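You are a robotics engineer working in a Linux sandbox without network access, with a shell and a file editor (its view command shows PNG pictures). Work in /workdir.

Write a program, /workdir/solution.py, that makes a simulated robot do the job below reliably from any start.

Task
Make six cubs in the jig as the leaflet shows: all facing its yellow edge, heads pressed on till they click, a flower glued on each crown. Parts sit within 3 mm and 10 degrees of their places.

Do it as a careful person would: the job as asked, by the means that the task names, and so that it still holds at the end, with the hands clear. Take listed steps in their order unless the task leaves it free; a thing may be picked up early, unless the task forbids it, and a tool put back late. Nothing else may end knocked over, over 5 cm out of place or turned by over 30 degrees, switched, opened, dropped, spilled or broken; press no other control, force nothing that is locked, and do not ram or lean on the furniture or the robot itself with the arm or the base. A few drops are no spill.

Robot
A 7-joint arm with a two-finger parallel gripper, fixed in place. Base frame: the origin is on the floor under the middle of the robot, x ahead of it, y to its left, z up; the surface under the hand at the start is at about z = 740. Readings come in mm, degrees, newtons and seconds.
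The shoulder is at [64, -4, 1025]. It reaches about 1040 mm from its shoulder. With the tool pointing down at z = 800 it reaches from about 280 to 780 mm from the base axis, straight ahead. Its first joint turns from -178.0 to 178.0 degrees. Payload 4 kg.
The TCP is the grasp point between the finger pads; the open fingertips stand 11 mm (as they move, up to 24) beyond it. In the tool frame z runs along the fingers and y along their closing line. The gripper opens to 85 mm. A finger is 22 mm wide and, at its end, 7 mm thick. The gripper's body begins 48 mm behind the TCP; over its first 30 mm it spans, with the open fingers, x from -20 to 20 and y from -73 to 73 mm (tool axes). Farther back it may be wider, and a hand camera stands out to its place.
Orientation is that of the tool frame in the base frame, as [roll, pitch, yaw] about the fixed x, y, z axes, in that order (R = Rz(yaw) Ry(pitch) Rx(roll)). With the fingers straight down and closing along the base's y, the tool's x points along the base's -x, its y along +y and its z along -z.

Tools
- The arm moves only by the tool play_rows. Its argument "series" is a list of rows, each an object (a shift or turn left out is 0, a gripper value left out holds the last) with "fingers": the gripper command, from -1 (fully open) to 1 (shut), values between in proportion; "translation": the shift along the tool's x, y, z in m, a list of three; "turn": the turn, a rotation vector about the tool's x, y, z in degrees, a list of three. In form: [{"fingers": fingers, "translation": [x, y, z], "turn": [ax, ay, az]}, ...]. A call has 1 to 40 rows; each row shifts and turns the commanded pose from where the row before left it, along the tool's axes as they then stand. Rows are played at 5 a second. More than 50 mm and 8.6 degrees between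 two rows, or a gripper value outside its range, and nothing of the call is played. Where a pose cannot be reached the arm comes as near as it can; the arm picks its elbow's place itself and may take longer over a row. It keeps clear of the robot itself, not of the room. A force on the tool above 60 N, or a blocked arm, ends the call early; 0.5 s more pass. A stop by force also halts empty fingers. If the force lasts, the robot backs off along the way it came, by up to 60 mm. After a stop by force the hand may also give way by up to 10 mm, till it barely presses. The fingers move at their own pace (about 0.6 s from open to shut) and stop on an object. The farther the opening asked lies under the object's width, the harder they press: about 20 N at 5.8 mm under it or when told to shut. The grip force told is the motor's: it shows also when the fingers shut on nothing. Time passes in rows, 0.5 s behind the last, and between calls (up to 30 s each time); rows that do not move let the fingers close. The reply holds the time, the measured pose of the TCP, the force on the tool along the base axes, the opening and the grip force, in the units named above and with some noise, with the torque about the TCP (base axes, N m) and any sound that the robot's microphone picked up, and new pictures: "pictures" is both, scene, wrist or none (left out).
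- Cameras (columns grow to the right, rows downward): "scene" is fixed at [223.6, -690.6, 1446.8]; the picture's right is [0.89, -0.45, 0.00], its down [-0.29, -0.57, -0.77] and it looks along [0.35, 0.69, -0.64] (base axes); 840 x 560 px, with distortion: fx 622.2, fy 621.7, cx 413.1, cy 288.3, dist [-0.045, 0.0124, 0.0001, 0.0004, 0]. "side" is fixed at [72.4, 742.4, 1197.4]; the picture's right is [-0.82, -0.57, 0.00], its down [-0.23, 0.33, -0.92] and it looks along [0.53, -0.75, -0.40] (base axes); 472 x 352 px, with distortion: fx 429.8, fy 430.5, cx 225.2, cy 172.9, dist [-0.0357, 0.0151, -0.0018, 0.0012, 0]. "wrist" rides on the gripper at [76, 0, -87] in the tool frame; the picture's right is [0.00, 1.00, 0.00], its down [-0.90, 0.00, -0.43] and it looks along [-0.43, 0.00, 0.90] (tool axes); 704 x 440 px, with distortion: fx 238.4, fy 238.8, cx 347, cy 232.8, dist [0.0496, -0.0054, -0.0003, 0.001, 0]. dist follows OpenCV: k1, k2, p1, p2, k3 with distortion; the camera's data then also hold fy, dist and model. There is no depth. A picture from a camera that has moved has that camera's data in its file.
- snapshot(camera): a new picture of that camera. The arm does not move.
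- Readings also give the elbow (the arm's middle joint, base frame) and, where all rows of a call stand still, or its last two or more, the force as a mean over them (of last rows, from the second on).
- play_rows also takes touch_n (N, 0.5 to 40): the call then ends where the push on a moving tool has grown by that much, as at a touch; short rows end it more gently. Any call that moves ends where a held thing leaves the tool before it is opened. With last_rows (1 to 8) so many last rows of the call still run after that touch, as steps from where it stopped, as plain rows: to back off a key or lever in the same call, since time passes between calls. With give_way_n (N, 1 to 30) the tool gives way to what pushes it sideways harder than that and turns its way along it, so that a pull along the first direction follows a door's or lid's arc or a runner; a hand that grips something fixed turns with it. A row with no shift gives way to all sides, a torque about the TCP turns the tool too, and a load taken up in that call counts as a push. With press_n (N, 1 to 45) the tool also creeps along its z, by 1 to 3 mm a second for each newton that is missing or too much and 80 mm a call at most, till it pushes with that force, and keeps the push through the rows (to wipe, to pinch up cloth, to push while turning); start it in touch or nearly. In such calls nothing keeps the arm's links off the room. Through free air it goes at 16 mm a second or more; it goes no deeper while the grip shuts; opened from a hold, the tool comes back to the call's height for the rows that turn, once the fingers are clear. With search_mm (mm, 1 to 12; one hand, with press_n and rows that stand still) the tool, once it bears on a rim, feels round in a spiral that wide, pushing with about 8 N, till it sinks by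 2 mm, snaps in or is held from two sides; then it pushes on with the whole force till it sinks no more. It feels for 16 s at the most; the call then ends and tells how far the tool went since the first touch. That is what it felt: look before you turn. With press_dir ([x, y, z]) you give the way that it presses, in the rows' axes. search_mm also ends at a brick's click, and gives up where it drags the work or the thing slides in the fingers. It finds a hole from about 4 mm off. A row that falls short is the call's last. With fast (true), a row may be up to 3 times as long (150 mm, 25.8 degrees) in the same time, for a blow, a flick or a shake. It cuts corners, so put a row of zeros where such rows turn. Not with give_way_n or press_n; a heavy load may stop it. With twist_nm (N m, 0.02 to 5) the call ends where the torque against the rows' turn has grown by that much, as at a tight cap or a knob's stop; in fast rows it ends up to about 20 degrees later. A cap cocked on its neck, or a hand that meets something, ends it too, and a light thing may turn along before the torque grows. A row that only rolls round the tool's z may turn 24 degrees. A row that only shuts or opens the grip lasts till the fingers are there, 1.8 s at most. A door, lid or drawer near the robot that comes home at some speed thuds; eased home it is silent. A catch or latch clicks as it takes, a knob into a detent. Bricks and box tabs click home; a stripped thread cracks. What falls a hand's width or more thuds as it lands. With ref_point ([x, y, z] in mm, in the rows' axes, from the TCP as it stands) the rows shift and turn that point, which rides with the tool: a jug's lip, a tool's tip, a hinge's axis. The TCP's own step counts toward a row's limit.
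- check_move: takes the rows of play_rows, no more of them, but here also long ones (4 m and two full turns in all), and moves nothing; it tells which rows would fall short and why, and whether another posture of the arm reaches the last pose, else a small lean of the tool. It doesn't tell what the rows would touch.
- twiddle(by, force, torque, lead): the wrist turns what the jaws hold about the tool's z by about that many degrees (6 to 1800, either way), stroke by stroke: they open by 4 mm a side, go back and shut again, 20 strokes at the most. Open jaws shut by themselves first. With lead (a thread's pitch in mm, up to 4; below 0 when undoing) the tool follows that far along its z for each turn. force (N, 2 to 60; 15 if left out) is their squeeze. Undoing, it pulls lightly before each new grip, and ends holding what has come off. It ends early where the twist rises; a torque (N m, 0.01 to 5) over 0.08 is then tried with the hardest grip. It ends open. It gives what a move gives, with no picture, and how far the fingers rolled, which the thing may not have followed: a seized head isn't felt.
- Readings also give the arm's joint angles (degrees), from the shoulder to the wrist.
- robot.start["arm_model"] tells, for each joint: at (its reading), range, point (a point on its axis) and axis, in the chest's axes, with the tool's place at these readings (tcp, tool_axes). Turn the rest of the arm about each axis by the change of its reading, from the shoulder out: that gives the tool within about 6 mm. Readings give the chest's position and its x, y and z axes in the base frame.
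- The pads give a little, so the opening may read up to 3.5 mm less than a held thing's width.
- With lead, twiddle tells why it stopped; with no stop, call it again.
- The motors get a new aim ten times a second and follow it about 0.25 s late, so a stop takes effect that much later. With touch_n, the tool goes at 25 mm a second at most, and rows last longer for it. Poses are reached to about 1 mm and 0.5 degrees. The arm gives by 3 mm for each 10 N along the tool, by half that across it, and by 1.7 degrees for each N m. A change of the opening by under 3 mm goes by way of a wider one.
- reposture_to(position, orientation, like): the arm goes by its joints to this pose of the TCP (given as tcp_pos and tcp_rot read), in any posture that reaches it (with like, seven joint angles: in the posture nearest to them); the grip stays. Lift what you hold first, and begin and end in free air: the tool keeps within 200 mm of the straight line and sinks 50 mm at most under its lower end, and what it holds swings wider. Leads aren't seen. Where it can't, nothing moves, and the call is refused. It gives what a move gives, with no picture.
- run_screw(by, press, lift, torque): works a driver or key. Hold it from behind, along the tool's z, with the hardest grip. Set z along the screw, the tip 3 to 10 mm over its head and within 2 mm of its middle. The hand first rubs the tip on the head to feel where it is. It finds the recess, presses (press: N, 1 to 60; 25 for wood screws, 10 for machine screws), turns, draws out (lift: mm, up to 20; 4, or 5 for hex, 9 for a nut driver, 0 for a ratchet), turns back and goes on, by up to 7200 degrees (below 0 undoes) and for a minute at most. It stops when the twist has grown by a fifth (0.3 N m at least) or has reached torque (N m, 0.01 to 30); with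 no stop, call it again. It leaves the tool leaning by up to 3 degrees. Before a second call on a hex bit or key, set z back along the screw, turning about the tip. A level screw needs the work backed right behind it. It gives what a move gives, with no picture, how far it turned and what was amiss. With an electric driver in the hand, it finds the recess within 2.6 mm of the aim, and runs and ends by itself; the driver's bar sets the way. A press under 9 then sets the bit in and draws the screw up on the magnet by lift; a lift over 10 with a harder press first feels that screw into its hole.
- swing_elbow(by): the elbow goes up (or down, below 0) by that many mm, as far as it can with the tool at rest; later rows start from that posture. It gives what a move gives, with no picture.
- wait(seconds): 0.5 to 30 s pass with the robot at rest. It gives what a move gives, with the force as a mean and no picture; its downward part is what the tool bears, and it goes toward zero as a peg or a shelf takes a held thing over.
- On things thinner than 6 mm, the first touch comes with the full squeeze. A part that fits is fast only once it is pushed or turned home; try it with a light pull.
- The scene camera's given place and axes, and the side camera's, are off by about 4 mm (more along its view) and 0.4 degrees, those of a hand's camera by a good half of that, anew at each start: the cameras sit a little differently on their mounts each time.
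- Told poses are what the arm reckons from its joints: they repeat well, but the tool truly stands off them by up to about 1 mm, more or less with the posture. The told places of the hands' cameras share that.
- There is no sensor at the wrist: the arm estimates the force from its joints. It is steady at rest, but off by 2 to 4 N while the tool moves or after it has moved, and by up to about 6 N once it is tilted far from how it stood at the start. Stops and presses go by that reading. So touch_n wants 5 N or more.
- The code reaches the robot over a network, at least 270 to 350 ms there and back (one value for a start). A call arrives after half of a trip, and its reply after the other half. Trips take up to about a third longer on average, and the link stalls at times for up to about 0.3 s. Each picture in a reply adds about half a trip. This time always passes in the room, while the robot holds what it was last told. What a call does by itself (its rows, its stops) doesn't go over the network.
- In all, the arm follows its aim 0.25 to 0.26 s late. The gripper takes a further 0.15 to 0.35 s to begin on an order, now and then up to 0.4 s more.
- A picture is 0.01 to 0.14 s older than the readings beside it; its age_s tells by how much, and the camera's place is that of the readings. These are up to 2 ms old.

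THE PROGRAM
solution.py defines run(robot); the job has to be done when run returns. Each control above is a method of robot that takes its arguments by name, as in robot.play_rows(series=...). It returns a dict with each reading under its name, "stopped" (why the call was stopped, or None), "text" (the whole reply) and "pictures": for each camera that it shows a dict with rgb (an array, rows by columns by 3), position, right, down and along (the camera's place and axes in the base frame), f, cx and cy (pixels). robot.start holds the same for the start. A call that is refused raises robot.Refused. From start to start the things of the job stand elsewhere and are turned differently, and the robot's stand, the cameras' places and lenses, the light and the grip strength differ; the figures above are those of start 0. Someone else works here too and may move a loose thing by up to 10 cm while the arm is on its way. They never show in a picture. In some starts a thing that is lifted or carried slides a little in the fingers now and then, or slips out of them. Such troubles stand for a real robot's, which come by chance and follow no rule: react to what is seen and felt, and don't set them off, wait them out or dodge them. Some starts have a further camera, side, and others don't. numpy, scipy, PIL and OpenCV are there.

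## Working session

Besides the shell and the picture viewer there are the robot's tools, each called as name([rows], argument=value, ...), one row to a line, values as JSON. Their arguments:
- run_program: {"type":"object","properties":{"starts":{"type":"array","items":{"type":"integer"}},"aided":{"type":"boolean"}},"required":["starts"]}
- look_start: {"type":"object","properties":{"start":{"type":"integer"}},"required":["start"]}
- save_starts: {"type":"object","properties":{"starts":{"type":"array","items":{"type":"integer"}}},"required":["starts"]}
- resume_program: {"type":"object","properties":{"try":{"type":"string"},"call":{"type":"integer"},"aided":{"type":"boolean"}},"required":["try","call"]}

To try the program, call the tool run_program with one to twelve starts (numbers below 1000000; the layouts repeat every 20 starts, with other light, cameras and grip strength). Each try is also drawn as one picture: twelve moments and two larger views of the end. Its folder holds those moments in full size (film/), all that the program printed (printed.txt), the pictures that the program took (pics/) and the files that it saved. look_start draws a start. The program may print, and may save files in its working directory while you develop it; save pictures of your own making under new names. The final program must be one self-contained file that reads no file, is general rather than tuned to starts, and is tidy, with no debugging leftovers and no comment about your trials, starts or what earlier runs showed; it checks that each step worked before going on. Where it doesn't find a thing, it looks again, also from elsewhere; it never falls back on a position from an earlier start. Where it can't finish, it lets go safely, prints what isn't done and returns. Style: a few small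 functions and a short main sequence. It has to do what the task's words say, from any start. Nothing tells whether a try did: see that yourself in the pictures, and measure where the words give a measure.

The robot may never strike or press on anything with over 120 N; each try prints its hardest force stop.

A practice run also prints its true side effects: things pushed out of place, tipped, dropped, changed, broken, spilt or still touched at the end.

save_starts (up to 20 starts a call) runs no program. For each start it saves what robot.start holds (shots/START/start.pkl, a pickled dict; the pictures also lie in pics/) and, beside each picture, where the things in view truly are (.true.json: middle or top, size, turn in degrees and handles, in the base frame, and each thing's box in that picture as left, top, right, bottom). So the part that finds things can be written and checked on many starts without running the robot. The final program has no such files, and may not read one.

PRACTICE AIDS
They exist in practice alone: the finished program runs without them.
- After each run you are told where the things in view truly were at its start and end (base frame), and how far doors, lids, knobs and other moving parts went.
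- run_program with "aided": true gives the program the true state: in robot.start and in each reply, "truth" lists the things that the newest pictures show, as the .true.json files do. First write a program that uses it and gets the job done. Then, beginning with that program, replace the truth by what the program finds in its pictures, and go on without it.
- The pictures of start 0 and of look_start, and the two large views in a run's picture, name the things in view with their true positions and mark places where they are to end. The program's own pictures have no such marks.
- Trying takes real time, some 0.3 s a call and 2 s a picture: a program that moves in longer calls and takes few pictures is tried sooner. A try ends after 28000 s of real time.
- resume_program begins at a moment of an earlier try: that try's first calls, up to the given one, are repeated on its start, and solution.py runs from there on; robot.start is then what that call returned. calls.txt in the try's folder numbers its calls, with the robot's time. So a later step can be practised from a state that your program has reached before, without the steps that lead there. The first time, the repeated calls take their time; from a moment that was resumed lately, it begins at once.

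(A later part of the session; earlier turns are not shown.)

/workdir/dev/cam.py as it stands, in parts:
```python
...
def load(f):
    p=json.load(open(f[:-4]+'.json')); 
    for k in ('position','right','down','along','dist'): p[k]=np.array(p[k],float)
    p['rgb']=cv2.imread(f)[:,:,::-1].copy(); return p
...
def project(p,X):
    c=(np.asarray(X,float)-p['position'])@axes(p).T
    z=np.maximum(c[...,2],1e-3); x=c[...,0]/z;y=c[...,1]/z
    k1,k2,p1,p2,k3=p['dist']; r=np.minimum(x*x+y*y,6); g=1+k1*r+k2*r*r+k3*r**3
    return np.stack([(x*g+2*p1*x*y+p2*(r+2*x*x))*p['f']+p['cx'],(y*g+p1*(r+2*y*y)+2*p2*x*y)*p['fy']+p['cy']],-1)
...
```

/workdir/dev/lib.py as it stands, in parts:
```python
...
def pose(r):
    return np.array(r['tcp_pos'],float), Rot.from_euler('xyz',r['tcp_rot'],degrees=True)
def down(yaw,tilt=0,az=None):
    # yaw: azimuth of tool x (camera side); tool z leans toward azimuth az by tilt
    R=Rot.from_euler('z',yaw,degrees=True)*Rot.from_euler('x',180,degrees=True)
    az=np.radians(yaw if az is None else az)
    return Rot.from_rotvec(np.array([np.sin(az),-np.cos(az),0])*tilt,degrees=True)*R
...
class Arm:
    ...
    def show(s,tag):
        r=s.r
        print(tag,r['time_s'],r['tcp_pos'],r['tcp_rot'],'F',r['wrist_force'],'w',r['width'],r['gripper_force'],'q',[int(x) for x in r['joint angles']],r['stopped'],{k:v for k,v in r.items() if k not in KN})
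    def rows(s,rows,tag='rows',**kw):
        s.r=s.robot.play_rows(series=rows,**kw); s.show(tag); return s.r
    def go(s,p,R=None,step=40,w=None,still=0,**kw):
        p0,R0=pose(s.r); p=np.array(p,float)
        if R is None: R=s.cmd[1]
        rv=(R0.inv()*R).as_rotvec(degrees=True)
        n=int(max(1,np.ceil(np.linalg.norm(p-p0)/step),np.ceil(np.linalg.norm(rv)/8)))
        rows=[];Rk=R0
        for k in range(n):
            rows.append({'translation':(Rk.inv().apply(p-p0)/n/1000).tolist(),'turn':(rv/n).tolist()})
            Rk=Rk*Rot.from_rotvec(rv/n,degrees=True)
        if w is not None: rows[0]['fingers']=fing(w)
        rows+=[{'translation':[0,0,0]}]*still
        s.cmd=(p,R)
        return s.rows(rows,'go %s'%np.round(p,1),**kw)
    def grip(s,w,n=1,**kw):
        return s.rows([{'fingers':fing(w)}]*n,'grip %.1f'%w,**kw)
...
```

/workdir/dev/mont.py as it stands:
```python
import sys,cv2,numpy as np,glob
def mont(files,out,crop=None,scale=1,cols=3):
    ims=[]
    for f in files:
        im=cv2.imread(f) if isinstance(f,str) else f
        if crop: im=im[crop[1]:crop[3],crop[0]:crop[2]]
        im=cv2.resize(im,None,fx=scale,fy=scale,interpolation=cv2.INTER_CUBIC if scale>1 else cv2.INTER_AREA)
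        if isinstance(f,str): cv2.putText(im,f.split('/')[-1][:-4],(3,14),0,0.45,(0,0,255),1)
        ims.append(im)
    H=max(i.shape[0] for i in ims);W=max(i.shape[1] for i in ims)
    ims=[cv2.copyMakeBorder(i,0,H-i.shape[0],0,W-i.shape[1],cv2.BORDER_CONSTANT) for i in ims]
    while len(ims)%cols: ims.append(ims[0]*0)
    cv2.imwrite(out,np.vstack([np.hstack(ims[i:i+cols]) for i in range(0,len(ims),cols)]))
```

View /workdir/dev/a.png

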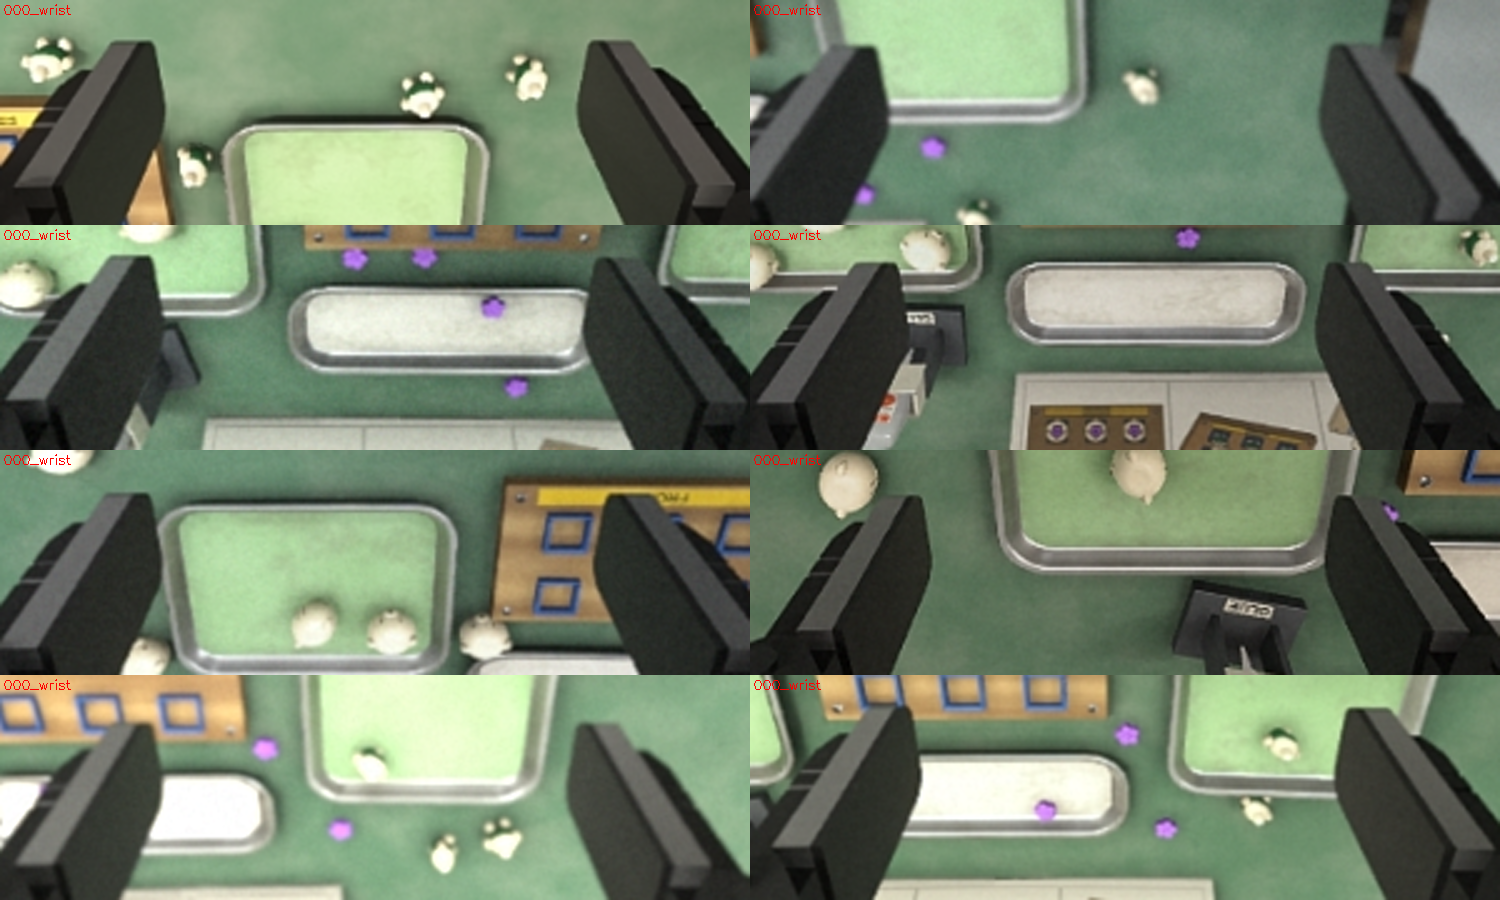

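```bash
cd /workdir; cat > solution.py <<'EOF'
import sys; sys.path.insert(0,'/workdir/dev')
from lib import *
J=np.array([625.4,40.5])
def pocket(i,j): return J+[(i-.5)*62,j*64.2]
def run(robot):
    a=Arm(robot)
    a.go([450,150,950],down(90))
    a.r=robot.reposture_to(position=[480,0,850],orientation=[180,0,0],like=[0,30,0,110,0,40,0]);a.show('rep');a.cmd=pose(a.r)
    for k in range(2): a.rows([{'translation':[0,0,0]}])
    a.rows([{'translation':[0.1/3,0,0]}]*3)
    a.rows([{'translation':[0,0,0]}])
    a.rows([{'translation':[-0.1/3,0,0]}]*3+[{'translation':[0,0,0]}]*3)
    a.rows([{'translation':[0.0005,0,0]}])
    a.rows([{'translation':[0.0005,0,0]}])
    a.go([480,0,775],down(0),w=0,pictures='wrist')
    a.go([480,0,755],down(0),touch_n=6,step=2)
    a.r=robot.wait(seconds=.5);a.show('wait')
    for k in range(3): a.rows([{'translation':[0,0,0.001]}])
    a.go([480,0,800],down(0))
    for w in (10,20,30,45,60): a.grip(w,pictures='wrist')
    # body by the peg
    a.go([514,92,810],down(-4),w=24)
    a.go([514,92,786],pictures='wrist')
    a.grip(0,pictures='wrist')
    a.go([514,92,830],pictures='wrist')
    P=pocket(0,1)
    a.go([*P,815],down(0),pictures='wrist')
    a.go([*P,805],down(0))
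    a.go([*P,790],touch_n=6,step=1.5,pictures='wrist')
    a.grip(24)
    a.go([*P,820],pictures='wrist')
    # second body by the peg, 2 mm off
    a.go([547,348,840],down(23))
    a.go([547,348,786],still=1)
    a.grip(0)
    a.go([547,348,840])
    P=pocket(0,0)
    a.go([*P,830],down(0))
    a.go([P[0]+2,P[1],805],down(0))
    a.go([P[0]+2,P[1],790],touch_n=6,step=1.5,pictures='wrist')
    a.grip(24)
    a.go([*P,820],pictures='wrist')
    # head front-back
    a.go([493,-100,860],down(58),w=55)
    a.go([493,-100,810],pictures='wrist')
    a.go([493,-100,770],still=1,pictures='wrist')
    a.grip(0,pictures='wrist')
    a.go([493,-100,860],pictures='wrist')
    P=pocket(0,1)
    a.go([*P,840],down(90),pictures='wrist')
    a.go([*P,816],down(90))
    a.go([*P,814],down(90),pictures='wrist')
    for k in range(18):
        a.rows([{'translation':[0,0,0.001]}])
        if a.r['wrist_force'][2]>45: break
    a.rows([{'translation':[0,0,0]}],pictures='both')
    a.rows([{'translation':[0,0,-0.005]}])
    a.grip(50)
    a.go([*P,850],pictures='both')
EOF
```

```text
(no output)
```

run_program(starts=[0], aided=true)

```text
start 0: the program ran to its end; ended at 101 s after 69 calls; force stops 0; side effects: none; picture: runs/004_start0/film.png
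truly, at the start (base frame, mm): large cub body middle [703.0, 250.0, 759.0], turned -179.0 degrees; large flower middle [729.0, -33.0, 748.0], turned 48.0 degrees; large cub body middle [806.0, 329.0, 755.0], turned 12.0 degrees; large flower middle [789.0, 209.0, 744.0], turned -137.0 degrees; large cub body middle [547.0, 348.0, 755.0], turned -67.0 degrees; large flower middle [839.0, 104.0, 744.0], turned 167.0 degrees; large cub body middle [530.0, 422.0, 755.0], turned -16.0 degrees; large flower middle [448.0, 151.0, 744.0], turned -120.0 degrees; large cub body middle [610.0, 178.0, 755.0], turned 19.0 degrees; large flower middle [785.0, 273.0, 744.0], turned 130.0 degrees; large cub body middle [514.0, 92.0, 755.0], turned -94.0 degrees; large flower middle [417.0, -120.0, 744.0], turned 51.0 degrees; large cub head middle [493.0, -100.0, 754.0], turned -122.0 degrees; large cub head middle [645.0, -414.0, 754.0], turned -38.0 degrees; large cub head middle [710.0, -146.0, 758.0], turned 49.0 degrees; large cub head middle [620.0, -189.0, 758.0], turned 56.0 degrees
truly, at the end (base frame, mm): large cub body middle [703.0, 250.0, 759.0], turned -179.0 degrees; large flower middle [729.0, -33.0, 748.0], turned 48.0 degrees; large cub body middle [806.0, 329.0, 755.0], turned 12.0 degrees; large flower middle [789.0, 209.0, 744.0], turned -137.0 degrees; large cub body middle [594.0, 40.0, 769.0], turned -90.0 degrees; large flower middle [839.0, 104.0, 744.0], turned 167.0 degrees; large cub body middle [530.0, 422.0, 755.0], turned -16.0 degrees; large flower middle [448.0, 151.0, 744.0], turned -120.0 degrees; large cub body middle [610.0, 178.0, 755.0], turned 19.0 degrees; large flower middle [785.0, 273.0, 744.0], turned 130.0 degrees; large cub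 body middle [594.0, 105.0, 769.0], turned -90.0 degrees; large flower middle [417.0, -120.0, 744.0], turned 51.0 degrees; large cub head middle [594.0, 105.0, 791.0], turned -90.0 degrees; large cub head middle [645.0, -414.0, 754.0], turned -38.0 degrees; large cub head middle [710.0, -146.0, 758.0], turned 49.0 degrees; large cub head middle [620.0, -189.0, 758.0], turned 56.0 degrees
 48, -21, 82, 20, 53, 63] None {}
rows 80.6 [594.4, 104.5, 810.0] [-179.9, 0.2, 89.9] F [0.0, -3.4, 1.0] w 34.8 20.1 q [-1, 48, -21, 82, 20, 53, 63] None {}
rows 81.6 [594.4, 104.5, 808.9] [-179.9, 0.2, 89.9] F [0.7, -3.0, 1.5] w 34.8 20.0 q [-1, 48, -21, 82, 20, 52, 63] None {}
rows 82.6 [594.3, 104.2, 807.9] [-179.9, 0.2, 89.9] F [0.3, -3.1, 1.5] w 34.8 20.4 q [-1, 48, -21, 82, 20, 52, 63] None {}
rows 83.6 [594.2, 104.3, 807.7] [-180.0, 0.2, 89.9] F [-0.2, -3.0, 2.4] w 34.8 19.9 q [-1, 48, -21, 83, 20, 52, 63] None {}
rows 84.6 [594.2, 104.2, 807.6] [-180.0, 0.2, 89.9] F [-0.2, -2.8, 2.7] w 34.8 19.6 q [-1, 48, -21, 83, 20, 52, 63] None {}
rows 85.6 [594.2, 104.2, 806.6] [-179.9, 0.3, 89.8] F [-1.0, -3.7, 4.4] w 34.8 20.2 q [-1, 48, -21, 82, 20, 52, 63] None {'heard': 'snap'}
rows 86.7 [594.2, 104.2, 806.6] [-179.9, 0.3, 89.8] F [-1.3, -3.9, 5.5] w 34.8 19.7 q [-1, 48, -21, 82, 20, 52, 63] None {}
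rows 87.7 [594.2, 104.2, 806.5] [-179.9, 0.3, 89.8] F [-1.8, -3.9, 7.3] w 34.8 19.7 q [-1, 48, -21, 82, 20, 52, 63] None {}
rows 88.7 [594.2, 104.2, 806.5] [-179.9, 0.3, 89.9] F [-2.4, -4.3, 9.0] w 34.8 19.8 q [-1, 48, -21, 82, 20, 52, 63] None {}
rows 89.7 [594.2, 104.2, 806.4] [-179.9, 0.3, 89.9] F [-3.0, -4.4, 11.2] w 34.8 19.4 q [-1, 48, -21, 82, 20, 52, 63] None {}
rows 90.7 [594.3, 104.2, 806.4] [-179.9, 0.3, 89.9] F [-3.5, -4.6, 12.8] w 34.8 20.0 q [-1, 48, -21, 82, 20, 52, 63] None {}
rows 91.7 [594.3, 104.3, 806.3] [-179.9, 0.3, 89.9] F [-4.1, -4.5, 14.6] w 34.8 19.5 q [-1, 48, -21, 82, 20, 52, 63] None {}
rows 92.7 [594.1, 104.1, 806.1] [-180.0, 0.2, 89.9] F [-4.1, -3.6, 15.4] w 34.8 20.1 q [-1, 48, -21, 83, 20, 52, 63] None {}
rows 93.8 [594.1, 104.2, 805.3] [-180.0, 0.2, 89.9] F [-4.3, -3.7, 16.2] w 34.8 19.4 q [-1, 48, -21, 83, 20, 52, 63] None {}
rows 94.8 [593.9, 104.2, 804.3] [-180.0, 0.2, 89.9] F [-4.6, -3.4, 15.7] w 34.8 19.4 q [-1, 48, -21, 83, 20, 52, 63] None {}
rows 95.8 [593.9, 104.2, 804.2] [-180.0, 0.2, 89.9] F [-4.4, -3.6, 15.6] w 34.8 20.2 q [-1, 48, -21, 83, 20, 52, 63] None {'mean force': [-4.47, -3.47, 15.44]}
rows 97.1 [593.8, 104.2, 804.3] [-179.9, 0.2, 89.9] F [-1.5, -2.8, 7.0] w 34.8 20.4 q [-1, 48, -21, 83, 20, 52, 63] None {}
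grip 50.0 99.0 [593.7, 104.2, 804.4] [-179.9, 0.2, 89.9] F [0.6, -2.0, 0.1] w 49.5 0.1 q [-1, 48, -21, 83, 20, 52, 63] None {'mean force': [0.55, -2.06, 0.47]}
go [594.4 104.7 850. ] 100.2 [594.7, 105.2, 846.6] [-179.7, -0.1, 90.4] F [-1.9, -1.1, -0.6] w 49.5 0.1 q [-1, 45, -23, 80, 19, 58, 65] None {}
```

```bash
cd /workdir/dev; cut -c1-200 ../runs/004_start0/printed.txt | sed 's/q \[[^]]*\]//; s/None//; s/{}//' | head -53; python3 -c "
from mont import *
F=sorted(glob.glob('../runs/004_start0/pics/*wrist.png'))
print(len(F))
mont(F[1:2]+F[7:],'a.png',cols=5,crop=(247,170,447,370),scale=1.6)
"
```

```text
go [450. 150. 950.] 3.1 [449.6, 149.9, 950.1] [-179.8, -0.3, 89.9] F [-0.9, -0.5, 0.6] w 85.2 0.1   
rep 8.0 [480.1, 0.1, 849.8] [180.0, 0.1, 0.2] F [-1.3, -1.0, 1.1] w 85.2 0.2   
rows 9.0 [480.1, 0.2, 850.0] [180.0, 0.1, 0.2] F [-1.3, -1.2, 1.5] w 85.2 0.0   {'mean force': [-1.11, -1.14, 1.33]}
rows 10.0 [480.1, 0.2, 849.9] [180.0, 0.1, 0.2] F [-1.0, -1.1, 1.5] w 85.2 0.1   {'mean force': [-1.15, -1.18, 1.36]}
rows 11.4 [580.1, 0.3, 849.6] [-180.0, 0.3, 0.2] F [-1.4, -0.5, -0.7] w 85.2 0.1   
rows 12.4 [579.4, 0.1, 850.1] [180.0, 0.1, 0.2] F [-1.5, -0.4, -0.6] w 85.2 0.0   {'mean force': [-1.62, -0.56, -0.98]}
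rows 14.4 [479.7, -0.5, 850.0] [180.0, 0.1, 0.2] F [0.8, -2.8, 2.2] w 85.2 0.0   {'mean force': [0.41, -2.58, 2.04]}
rows 15.4 [479.7, -0.4, 849.9] [180.0, 0.1, 0.2] F [0.8, -3.0, 2.2] w 85.2 0.1   
rows 16.5 [481.2, 0.4, 849.8] [180.0, 0.1, 0.2] F [-0.1, -2.7, 1.9] w 85.2 0.1   
go [480.   0. 775.] 18.2 [479.7, -0.6, 775.1] [179.9, 0.2, -0.2] F [-2.2, -1.0, 0.4] w 0.0 16.3   
go [480.   0. 755.] 21.0 [480.1, 0.8, 764.1] [180.0, -0.1, -0.2] F [-1.1, -2.4, 0.9] w 0.0 15.6  stopped in row 9: the force on the tool changed by as much as was asked; the
wait 22.4 [480.0, 0.8, 764.1] [180.0, -0.1, -0.2] F [-0.9, -2.6, 0.6] w 0.0 15.8   {'mean force': [-1.09, -2.37, 0.38]}
rows 23.4 [480.0, 0.8, 764.0] [180.0, -0.1, -0.2] F [-1.3, -2.4, 2.7] w 0.0 16.5   
rows 24.4 [480.0, 0.8, 764.0] [180.0, -0.1, -0.2] F [-1.8, -2.8, 5.2] w 0.0 16.6   
rows 25.4 [480.0, 0.8, 764.0] [180.0, -0.1, -0.2] F [-2.3, -2.8, 7.6] w 0.0 16.4   
go [480.   0. 800.] 26.4 [479.6, -1.2, 796.6] [-180.0, -0.2, 0.3] F [-1.0, -1.6, 0.6] w 0.0 16.1   
grip 10.0 27.8 [479.2, -0.7, 797.2] [-180.0, -0.1, 0.3] F [-1.0, -2.6, 0.0] w 10.0 0.1   {'mean force': [-0.83, -2.28, 0.05]}
grip 20.0 29.4 [479.6, -0.8, 797.3] [-180.0, -0.1, 0.3] F [-0.6, -2.6, 0.1] w 20.0 0.2   {'mean force': [-0.75, -2.55, 0.17]}
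grip 30.0 30.8 [479.9, -0.9, 797.2] [-180.0, -0.1, 0.3] F [-1.0, -2.6, 0.1] w 30.0 0.0   {'mean force': [-0.83, -2.63, 0.07]}
grip 45.0 32.4 [479.8, -0.9, 797.2] [-180.0, -0.1, 0.3] F [-0.5, -2.8, -0.1] w 44.8 0.1   {'mean force': [-0.71, -2.64, 0.12]}
grip 60.0 34.0 [479.8, -0.9, 797.2] [-180.0, -0.1, 0.3] F [-0.8, -2.4, 0.0] w 60.0 0.0   {'mean force': [-0.81, -2.59, 0.1]}
go [514.  92. 810.] 35.5 [514.1, 92.8, 810.4] [179.9, -0.1, -4.3] F [-2.2, -2.2, 1.1] w 24.0 0.1   
go [514.  92. 786.] 36.5 [514.6, 91.4, 785.7] [-179.7, 0.2, -3.8] F [-2.5, -1.9, 1.1] w 24.0 0.0   
grip 0.0 38.5 [514.7, 91.7, 787.2] [-179.7, 0.1, -3.8] F [-1.9, -2.2, 3.5] w 8.8 19.7   {'mean force': [-2.14, -2.16, 2.52]}
go [514.  92. 830.] 39.9 [513.5, 91.7, 828.9] [-179.9, -0.1, -3.8] F [-1.6, -0.6, 1.1] w 8.8 19.4   
go [594.4 104.7 815. ] 41.4 [594.4, 103.8, 814.1] [179.8, 0.3, -0.3] F [-2.1, -1.8, 0.1] w 8.8 19.7   
go [594.4 104.7 805. ] 42.6 [594.3, 104.9, 804.7] [-179.9, -0.4, 0.2] F [-1.1, -3.6, 0.1] w 8.8 19.4   
go [594.4 104.7 790. ] 44.5 [594.2, 104.7, 800.8] [-179.9, -0.5, 0.2] F [-1.5, -3.2, 1.4] w 8.8 19.5  stopped in row 5: the force on the tool changed by as much as was ask
grip 24.0 46.0 [594.2, 104.7, 800.8] [180.0, -0.5, 0.2] F [-1.3, -3.1, 1.0] w 23.5 0.0   {'mean force': [-1.23, -3.01, 1.11]}
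go [594.4 104.7 820. ] 47.1 [594.0, 105.3, 820.0] [179.8, 0.2, -0.3] F [-0.4, -2.0, -0.2] w 23.5 0.1   
go [547. 348. 840.] 50.2 [548.0, 347.2, 839.8] [-179.8, 0.0, 23.1] F [-0.6, -1.5, -2.2] w 23.5 0.1   
go [547. 348. 786.] 52.4 [546.3, 348.9, 787.6] [-179.8, -0.1, 23.1] F [-0.8, -2.4, -0.1] w 23.5 0.1   
grip 0.0 53.8 [546.3, 348.5, 786.6] [-180.0, 0.2, 23.1] F [-0.8, -1.7, 0.6] w 8.8 20.1   {'mean force': [-0.8, -1.96, 0.45]}
go [547. 348. 840.] 55.0 [546.5, 348.0, 840.6] [-180.0, 0.2, 23.1] F [-0.2, -1.0, 0.6] w 8.8 19.7   
go [594.4  40.5 830. ] 57.4 [593.8, 40.9, 829.6] [-179.8, -0.2, -0.2] F [-1.8, 0.2, -0.2] w 8.8 19.6   
go [596.4  40.5 805. ] 58.5 [595.8, 40.2, 805.0] [-180.0, -0.1, -0.2] F [-4.4, -1.6, 2.0] w 8.8 20.0   
go [596.4  40.5 790. ] 60.2 [595.9, 40.1, 805.1] [-180.0, -0.1, -0.2] F [-2.8, -1.5, 1.2] w 8.8 20.1  stopped in row 4: the force on the tool changed by as much as was aske
grip 24.0 61.8 [595.8, 40.1, 805.0] [-180.0, -0.1, -0.2] F [-2.5, -1.8, 0.9] w 23.5 0.0   {'mean force': [-2.34, -1.67, 0.97]}
go [594.4  40.5 820. ] 62.8 [595.2, 40.0, 819.8] [180.0, -0.1, 0.3] F [-1.2, -2.6, -0.4] w 23.5 0.1   
go [ 493. -100.  860.] 65.3 [492.4, -99.9, 860.7] [-179.8, 0.0, 58.2] F [-1.3, -1.4, 0.3] w 54.8 0.0   
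go [ 493. -100.  810.] 66.6 [493.5, -99.7, 809.5] [-180.0, 0.1, 57.6] F [-1.4, 0.2, 1.3] w 54.8 0.0   
go [ 493. -100.  770.] 67.9 [492.3, -100.1, 770.5] [180.0, 0.1, 58.1] F [-0.9, 0.0, 1.1] w 54.8 0.0   
grip 0.0 70.2 [492.4, -100.3, 770.8] [179.9, 0.1, 58.1] F [-0.9, 0.2, 0.8] w 34.8 20.2   {'mean force': [-0.85, 0.18, 0.84]}
go [ 493. -100.  860.] 72.0 [493.1, -100.3, 859.9] [179.9, 0.1, 58.0] F [-1.3, -3.1, 0.1] w 34.8 20.2   
go [594.4 104.7 840. ] 74.1 [594.6, 105.5, 839.9] [180.0, -0.1, 90.0] F [-1.6, -2.2, -0.1] w 34.8 20.3   
go [594.4 104.7 816. ] 75.3 [594.2, 104.7, 816.2] [179.8, -0.3, 89.9] F [0.4, -2.9, -0.3] w 34.8 19.9   
go [594.4 104.7 814. ] 76.3 [594.5, 104.6, 814.2] [-179.9, 0.2, 89.9] F [0.9, -3.0, 0.9] w 34.8 19.9   
rows 77.5 [594.4, 104.5, 813.4] [-180.0, 0.2, 89.9] F [0.3, -2.6, 1.4] w 34.8 19.7   
rows 78.5 [594.3, 104.6, 812.2] [-179.9, 0.2, 89.9] F [0.3, -2.9, 1.4] w 34.8 19.4   
rows 79.5 [594.2, 104.3, 811.4] [-179.9, 0.2, 89.9] F [0.3, -3.5, 2.2] w 34.8 20.0   
rows 80.6 [594.4, 104.5, 810.0] [-179.9, 0.2, 89.9] F [0.0, -3.4, 1.0] w 34.8 20.1   
rows 81.6 [594.4, 104.5, 808.9] [-179.9, 0.2, 89.9] F [0.7, -3.0, 1.5] w 34.8 20.0   
rows 82.6 [594.3, 104.2, 807.9] [-179.9, 0.2, 89.9] F [0.3, -3.1, 1.5] w 34.8 20.4   
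23
```

View /workdir/dev/a.png

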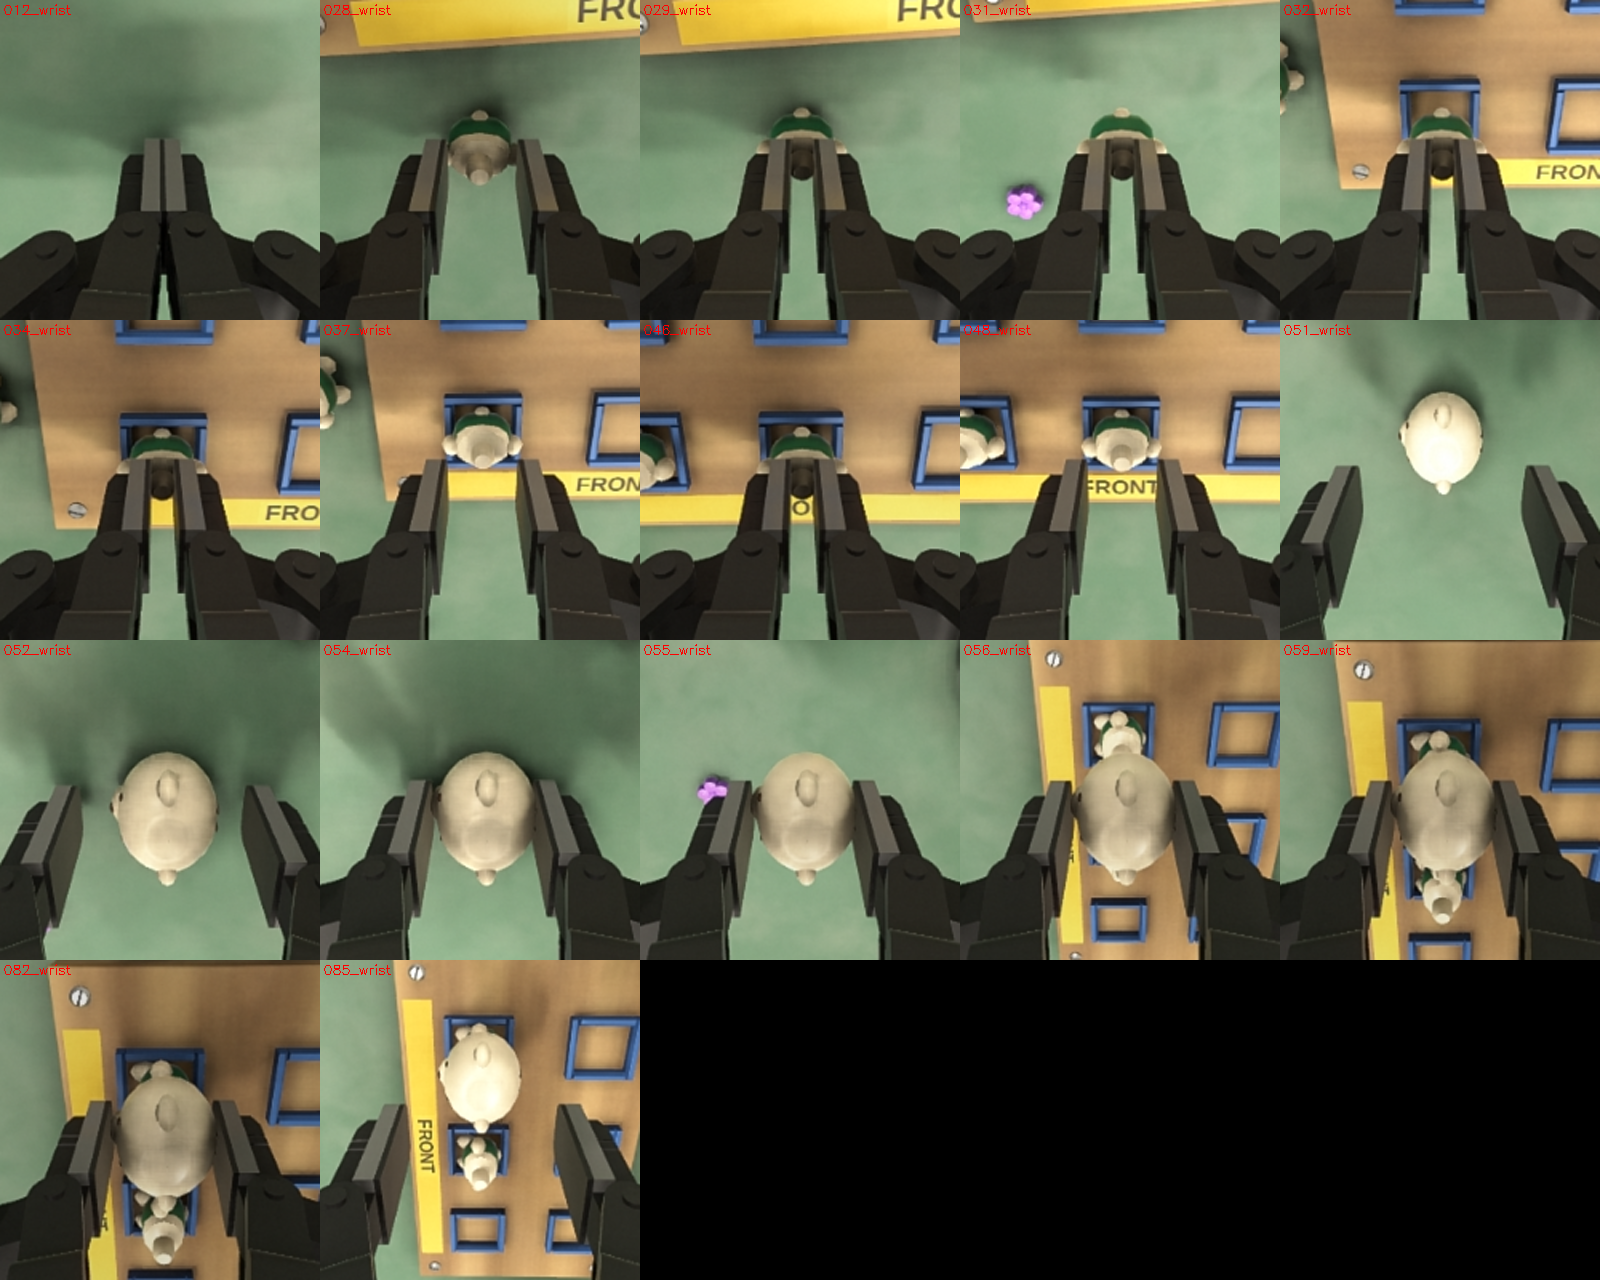

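```bash
cd /workdir
cd dev; cat > kin.py <<'EOF'
import pickle,numpy as np
from scipy.spatial.transform import Rotation as Rot
from scipy.optimize import least_squares
from lib import down
S=pickle.load(open('/workdir/shots/0/start.pkl','rb'));M=S['arm_model']
def fk(q):
    p=np.array(M['tcp']);R=Rot.from_matrix(np.array(M['tool_axes']).T)
    for k in range(6,-1,-1):
        a=np.array(M['axis'][k]);T=Rot.from_rotvec(a/np.linalg.norm(a)*(q[k]-M['at'][k]),degrees=True)
        p=T.apply(p-M['point'][k])+M['point'][k];R=T*R
    return p+S['chest position'],R
def ik(p,R,q0):
    def f(q):
        a,B=fk(q);return np.r_[a-p,(B*R.inv()).as_rotvec(degrees=True)*5,(q[2]-q0[2])*.1]
    s=least_squares(f,q0);return s.x.round(0),round(s.cost,2)
if __name__=='__main__':
    np.set_printoptions(suppress=True)
    print(fk([0]*7)[0])
    for P,yaw in (([806,-209,870],166.3),([594,105,912],180),([594,-24,912],166)):
      for t in (25,35):
        for q3 in (-40,40):
            R=down(yaw,t,yaw-180)
            print(P,t,ik(P,R,[0,50,q3,60,-np.sign(q3)*-140,-50,0]),ik(P,R,[0,50,q3,60,-q3,50,170]))
EOF
python3 kin.py
```

```text
[  60.11348789    1.45429287 2069.31355845]
[806, -209, 870] 25 (array([ -30.,   62.,  -40.,   53., -136.,  -51.,  -19.]), np.float64(0.0)) (array([-30.,  62., -40.,  53.,  44.,  51., 161.]), np.float64(0.0))
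[806, -209, 870] 25 (array([ -1.,  60.,  40.,  55., 134., -52.,  25.]), np.float64(0.0)) (array([ -1.,  60.,  40.,  55., -46.,  52., 205.]), np.float64(0.0))
[806, -209, 870] 35 (array([ -34.,   58.,  -40.,   69., -122.,  -34.,  -35.]), np.float64(0.0)) (array([-34.,  58., -40.,  69.,  58.,  34., 145.]), np.float64(0.0))
[806, -209, 870] 35 (array([  3.,  56.,  40.,  71., 119., -36.,  42.]), np.float64(0.0)) (array([  3.,  56.,  40.,  71., -61.,  36., 222.]), np.float64(0.0))
[594, 105, 912] 25 (array([ -13.,   32.,  -40.,  105., -127.,  -35.,  -59.]), np.float64(0.0)) (array([-13.,  32., -40., 105.,  53.,  35., 121.]), np.float64(0.0))
[594, 105, 912] 25 (array([ 43.,  29.,  40., 107., 148., -27.,  15.]), np.float64(0.0)) (array([ 42.,  29.,  40., 107., -32.,  27., 195.]), np.float64(0.0))
[594, 105, 912] 35 (array([-13.,  30., -40., 116., -96., -29., -91.]), np.float64(0.0)) (array([-13.,  30., -40., 115.,  84.,  29.,  89.]), np.float64(0.0))
[594, 105, 912] 35 (array([ 46.,  28.,  40., 117., 121., -11.,  41.]), np.float64(0.0)) (array([ 46.,  28.,  40., 118., -59.,  11., 222.]), np.float64(0.0))
[594, -24, 912] 25 (array([ -27.,   31.,  -40.,  107., -127.,  -35.,  -60.]), np.float64(0.0)) (array([-27.,  31., -40., 107.,  53.,  35., 120.]), np.float64(0.0))
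[594, -24, 912] 25 (array([ 29.,  28.,  40., 109., 149., -26.,  14.]), np.float64(0.0)) (array([ 29.,  28.,  40., 109., -31.,  26., 195.]), np.float64(0.0))
[594, -24, 912] 35 (array([-26.,  29., -40., 117., -95., -29., -93.]), np.float64(0.0)) (array([-26.,  29., -40., 117.,  85.,  29.,  87.]), np.float64(0.0))
[594, -24, 912] 35 (array([ 33.,  27.,  40., 119., 120., -10.,  42.]), np.float64(0.0)) (array([  33.,   27.,   40.,  119., -240.,  -10.,  402.]), np.float64(0.0))
```

```bash
cd /workdir; cat > solution.py <<'EOF'
import sys; sys.path.insert(0,'/workdir/dev')
from lib import *
def run(robot):
    a=Arm(robot)
    a.go([594,105,950],down(90),w=60)
    G=np.array([815.3,-211.3,843.]); R=down(166.3,27,-13.7)
    T=G-R.apply([0,0,12])
    a.r=robot.reposture_to(position=(T+[-60,15,70]).tolist(),orientation=R.as_euler('xyz',degrees=True).tolist(),like=[-30,60,-45,55,48,50,158]);a.show('rep')
    a.go(T-R.apply([0,0,50]),R,pictures='wrist')
    a.go(T,R,step=15,still=1,pictures='wrist')
    for w in (40,37,36,35,34): 
        a.grip(w)
    a.go(T+[0,0,10],R,step=5,pictures='wrist')
    a.go(T+[0,0,85],R,step=15,pictures='both')
    off=T-np.array([815.3,-211.3,762.])
    a.go(np.array([594,105,850])+off,R,pictures='wrist')
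    a.go(np.array([594,105,810])+off,R,step=10,pictures='both')
EOF
```

```text
(no output)
```

resume_program(try="runs/004_start0", call=69, aided=true)

```text
start 0: the program ran to its end; ended at 127 s after 13 calls; force stops 0; side effects: cub glue is still touched; picture: runs/005_start0/film.png
truly, at the start (base frame, mm): large cub body middle [703.0, 250.0, 759.0], turned -179.0 degrees; large flower middle [729.0, -33.0, 748.0], turned 48.0 degrees; large cub body middle [806.0, 329.0, 755.0], turned 12.0 degrees; large flower middle [789.0, 209.0, 744.0], turned -137.0 degrees; large cub body middle [547.0, 348.0, 755.0], turned -67.0 degrees; large flower middle [839.0, 104.0, 744.0], turned 167.0 degrees; large cub body middle [530.0, 422.0, 755.0], turned -16.0 degrees; large flower middle [448.0, 151.0, 744.0], turned -120.0 degrees; large cub body middle [610.0, 178.0, 755.0], turned 19.0 degrees; large flower middle [785.0, 273.0, 744.0], turned 130.0 degrees; large cub body middle [514.0, 92.0, 755.0], turned -94.0 degrees; large flower middle [417.0, -120.0, 744.0], turned 51.0 degrees; large cub head middle [493.0, -100.0, 754.0], turned -122.0 degrees; large cub head middle [645.0, -414.0, 754.0], turned -38.0 degrees; large cub head middle [710.0, -146.0, 758.0], turned 49.0 degrees; large cub head middle [620.0, -189.0, 758.0], turned 56.0 degrees
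truly, at the end (base frame, mm): large cub body middle [703.0, 250.0, 759.0], turned -179.0 degrees; large flower middle [729.0, -33.0, 748.0], turned 48.0 degrees; large cub body middle [806.0, 329.0, 755.0], turned 12.0 degrees; large flower middle [789.0, 209.0, 744.0], turned -137.0 degrees; large cub body middle [594.0, 40.0, 769.0], turned -90.0 degrees; large flower middle [839.0, 104.0, 744.0], turned 167.0 degrees; large cub body middle [530.0, 422.0, 755.0], turned -16.0 degrees; large flower middle [448.0, 151.0, 744.0], turned -120.0 degrees; large cub body middle [610.0, 178.0, 755.0], turned 19.0 degrees; large flower middle [785.0, 273.0, 744.0], turned 130.0 degrees; large cub body middle [594.0, 105.0, 769.0], turned -90.0 degrees; large flower middle [417.0, -120.0, 744.0], turned 51.0 degrees; large cub head middle [594.0, 105.0, 791.0], turned -90.0 degrees; large cub head middle [645.0, -414.0, 754.0], turned -38.0 degrees; large cub head middle [710.0, -146.0, 758.0], turned 49.0 degrees; large cub head middle [620.0, -189.0, 758.0], turned 56.0 degrees
go [594. 105. 950.] 102.0 [593.7, 105.2, 949.8] [179.9, 0.1, 89.9] F [0.2, -2.1, 0.3] w 59.5 0.0 q [-2, 38, -24, 73, 16, 71, 67] None {}
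rep 107.2 [750.1, -195.1, 923.7] [-179.9, 27.1, 166.2] F [-0.5, -1.2, 1.0] w 59.5 0.1 q [-37, 51, -46, 69, 49, 48, 151] None {}
go [ 788.  -204.6  898.2] 108.4 [787.9, -204.3, 899.1] [-180.0, 26.8, 166.6] F [-2.6, -2.1, 1.2] w 59.5 0.1 q [-34, 58, -45, 60, 50, 50, 155] None {}
go [ 810.  -210.   853.7] 110.4 [810.6, -209.6, 852.6] [-179.9, 26.9, 166.1] F [-0.8, -3.6, 2.0] w 59.5 0.2 q [-32, 63, -43, 55, 51, 48, 155] None {}
grip 40.0 112.0 [810.5, -209.8, 852.9] [-179.9, 26.9, 166.1] F [-0.7, -3.8, 2.1] w 39.5 0.0 q [-32, 63, -43, 56, 51, 48, 155] None {'mean force': [-0.5, -3.67, 2.06]}
grip 37.0 113.5 [810.5, -209.8, 852.9] [-179.9, 26.9, 166.1] F [-0.4, -3.7, 2.2] w 36.8 0.1 q [-32, 63, -43, 56, 51, 48, 155] None {'mean force': [-0.65, -3.71, 2.16]}
grip 36.0 114.5 [810.5, -209.8, 852.9] [-179.9, 26.9, 166.1] F [-0.5, -3.8, 1.9] w 36.8 0.0 q [-32, 63, -43, 56, 51, 48, 155] None {'mean force': [-0.44, -3.61, 2.05]}
grip 35.0 116.4 [810.5, -209.8, 853.0] [-179.9, 26.9, 166.1] F [-0.5, -3.3, 2.3] w 36.5 2.2 q [-32, 63, -43, 56, 51, 48, 155] None {'mean force': [-0.54, -3.41, 2.04]}
grip 34.0 117.8 [810.5, -209.8, 853.0] [-179.9, 26.9, 166.1] F [-0.4, -3.3, 1.8] w 36.5 5.6 q [-32, 63, -43, 56, 51, 48, 155] None {'mean force': [-0.44, -3.29, 2.0]}
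go [ 810.  -210.   863.7] 119.4 [809.6, -210.4, 864.2] [179.5, 27.0, 166.3] F [-0.7, -3.4, -1.0] w 36.5 5.5 q [-32, 63, -44, 55, 50, 49, 157] None {}
go [ 810.  -210.   938.7] 121.4 [809.9, -209.3, 938.4] [-179.9, 27.0, 166.1] F [1.0, -3.1, 0.2] w 36.5 5.3 q [-31, 58, -46, 49, 47, 57, 160] None {}
go [588.7 106.3 941.7] 124.7 [587.9, 105.5, 940.0] [-179.9, 27.2, 166.6] F [0.2, -2.8, -0.1] w 36.5 5.3 q [-9, 29, -41, 103, 56, 44, 102] None {}
go [588.7 106.3 901.7] 126.5 [589.0, 107.2, 901.2] [-179.9, 27.1, 166.1] F [-2.0, -3.7, 0.3] w 36.5 5.4 q [-5, 33, -37, 106, 62, 40, 95] None {}
```

```bash
cd /workdir/dev; cat ../runs/005_start0/calls.txt | tail -3; python3 -c "
from mont import *
F=sorted(glob.glob('../runs/005_start0/pics/*wrist.png'))
print(F)
mont(F[-6:],'a.png',cols=3,crop=(227,90,467,370),scale=2)
"
```

```text
80 121.4 s play_rows
81 124.7 s play_rows
82 126.5 s play_rows
['../runs/005_start0/pics/086_wrist.png', '../runs/005_start0/pics/090_wrist.png', '../runs/005_start0/pics/091_wrist.png', '../runs/005_start0/pics/098_wrist.png', '../runs/005_start0/pics/099_wrist.png', '../runs/005_start0/pics/100_wrist.png', '../runs/005_start0/pics/101_wrist.png']
```

View /workdir/dev/a.png

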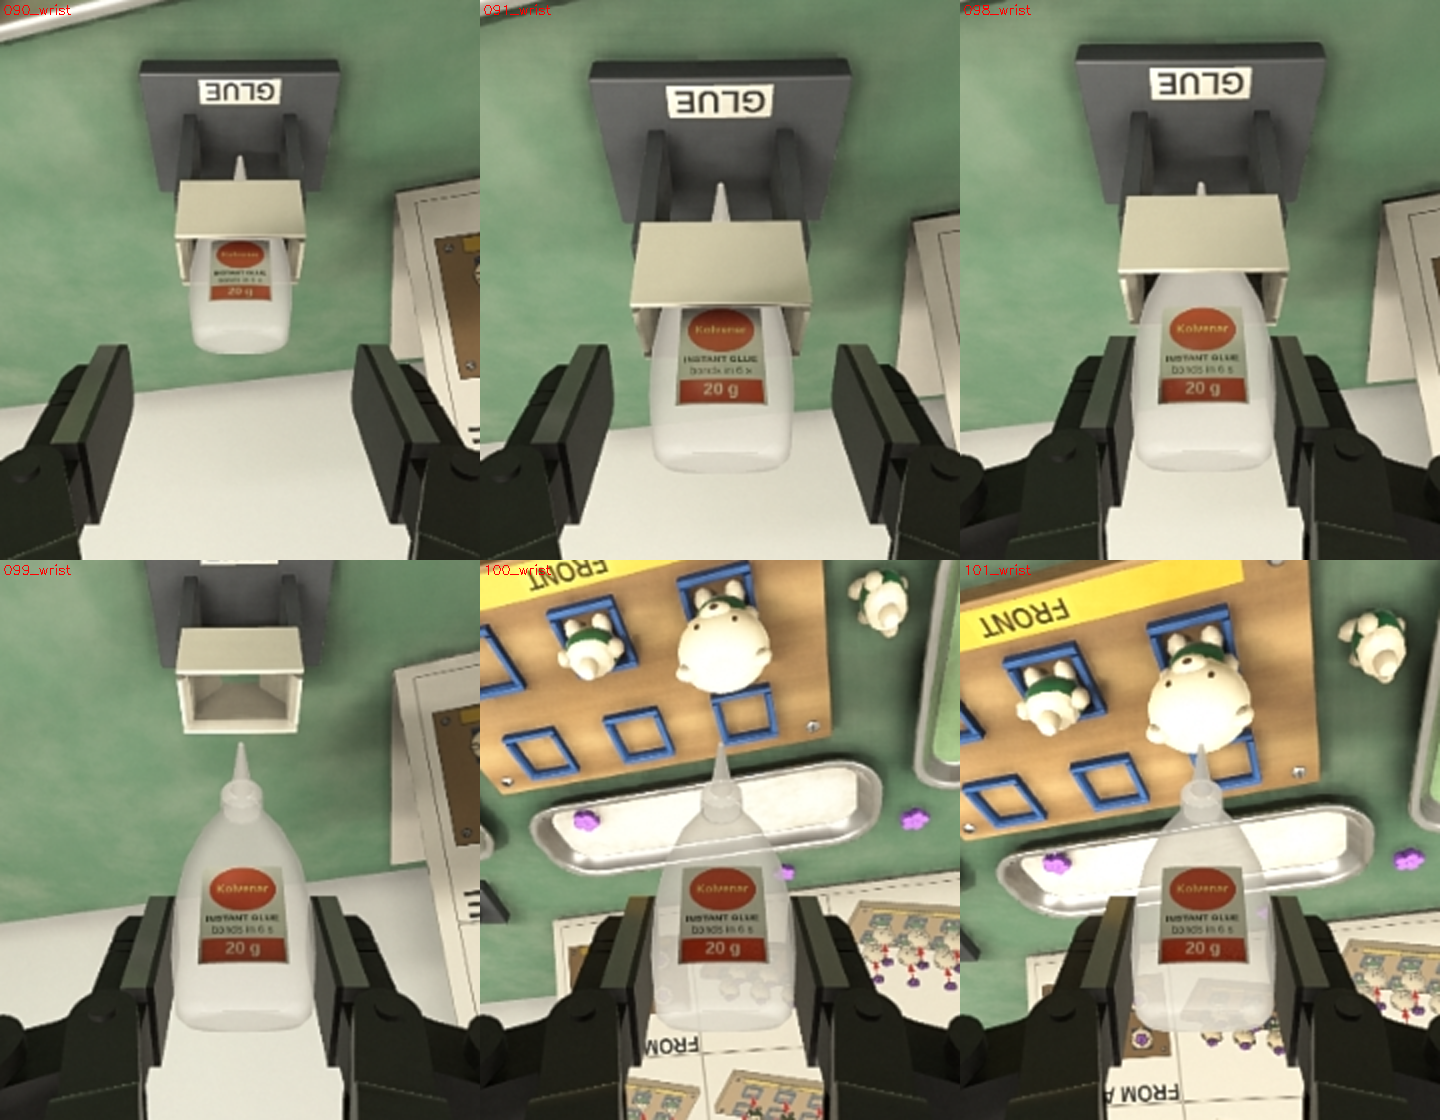

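```bash
cd /workdir/dev; python3 -c "
from cam import *
p=load('../runs/005_start0/pics/101_wrist.png');print(project(p,[[594,105,805.5],[594,105,812]]),(1201-960)/2+227,(745-560)/2+90)
p=load('../runs/005_start0/pics/091_wrist.png');print(project(p,[815.3,-211.3,764]))
"
cd /workdir; cat > solution.py <<'EOF'
import sys; sys.path.insert(0,'/workdir/dev')
from lib import *
def run(robot):
    a=Arm(robot)
    R=down(166.3,27,-13.7)
    def dz(d,**kw): a.rows([{'translation':R.inv().apply([0,0,d/1000]).tolist()}]*2,**kw)
    dz(-2,pictures='both')
    dz(-1,pictures='wrist')
    dz(-1,pictures='wrist')
    dz(5,pictures='wrist')
    dz(-3.5,pictures='wrist')
    for w in (33,32,31,30,0):
        a.grip(w,pictures='wrist')
        a.r=robot.wait(seconds=1);a.show('wait')
        robot.snapshot(camera='wrist')
    a.grip(34,pictures='wrist')
    dz(10,pictures='both')
    print(a.r['text'])
EOF
```

```text
[[345.28660694 174.45593119]
 [345.22711329 180.44475463]] 347.5 182.5
[345.76431233 180.81042326]
```

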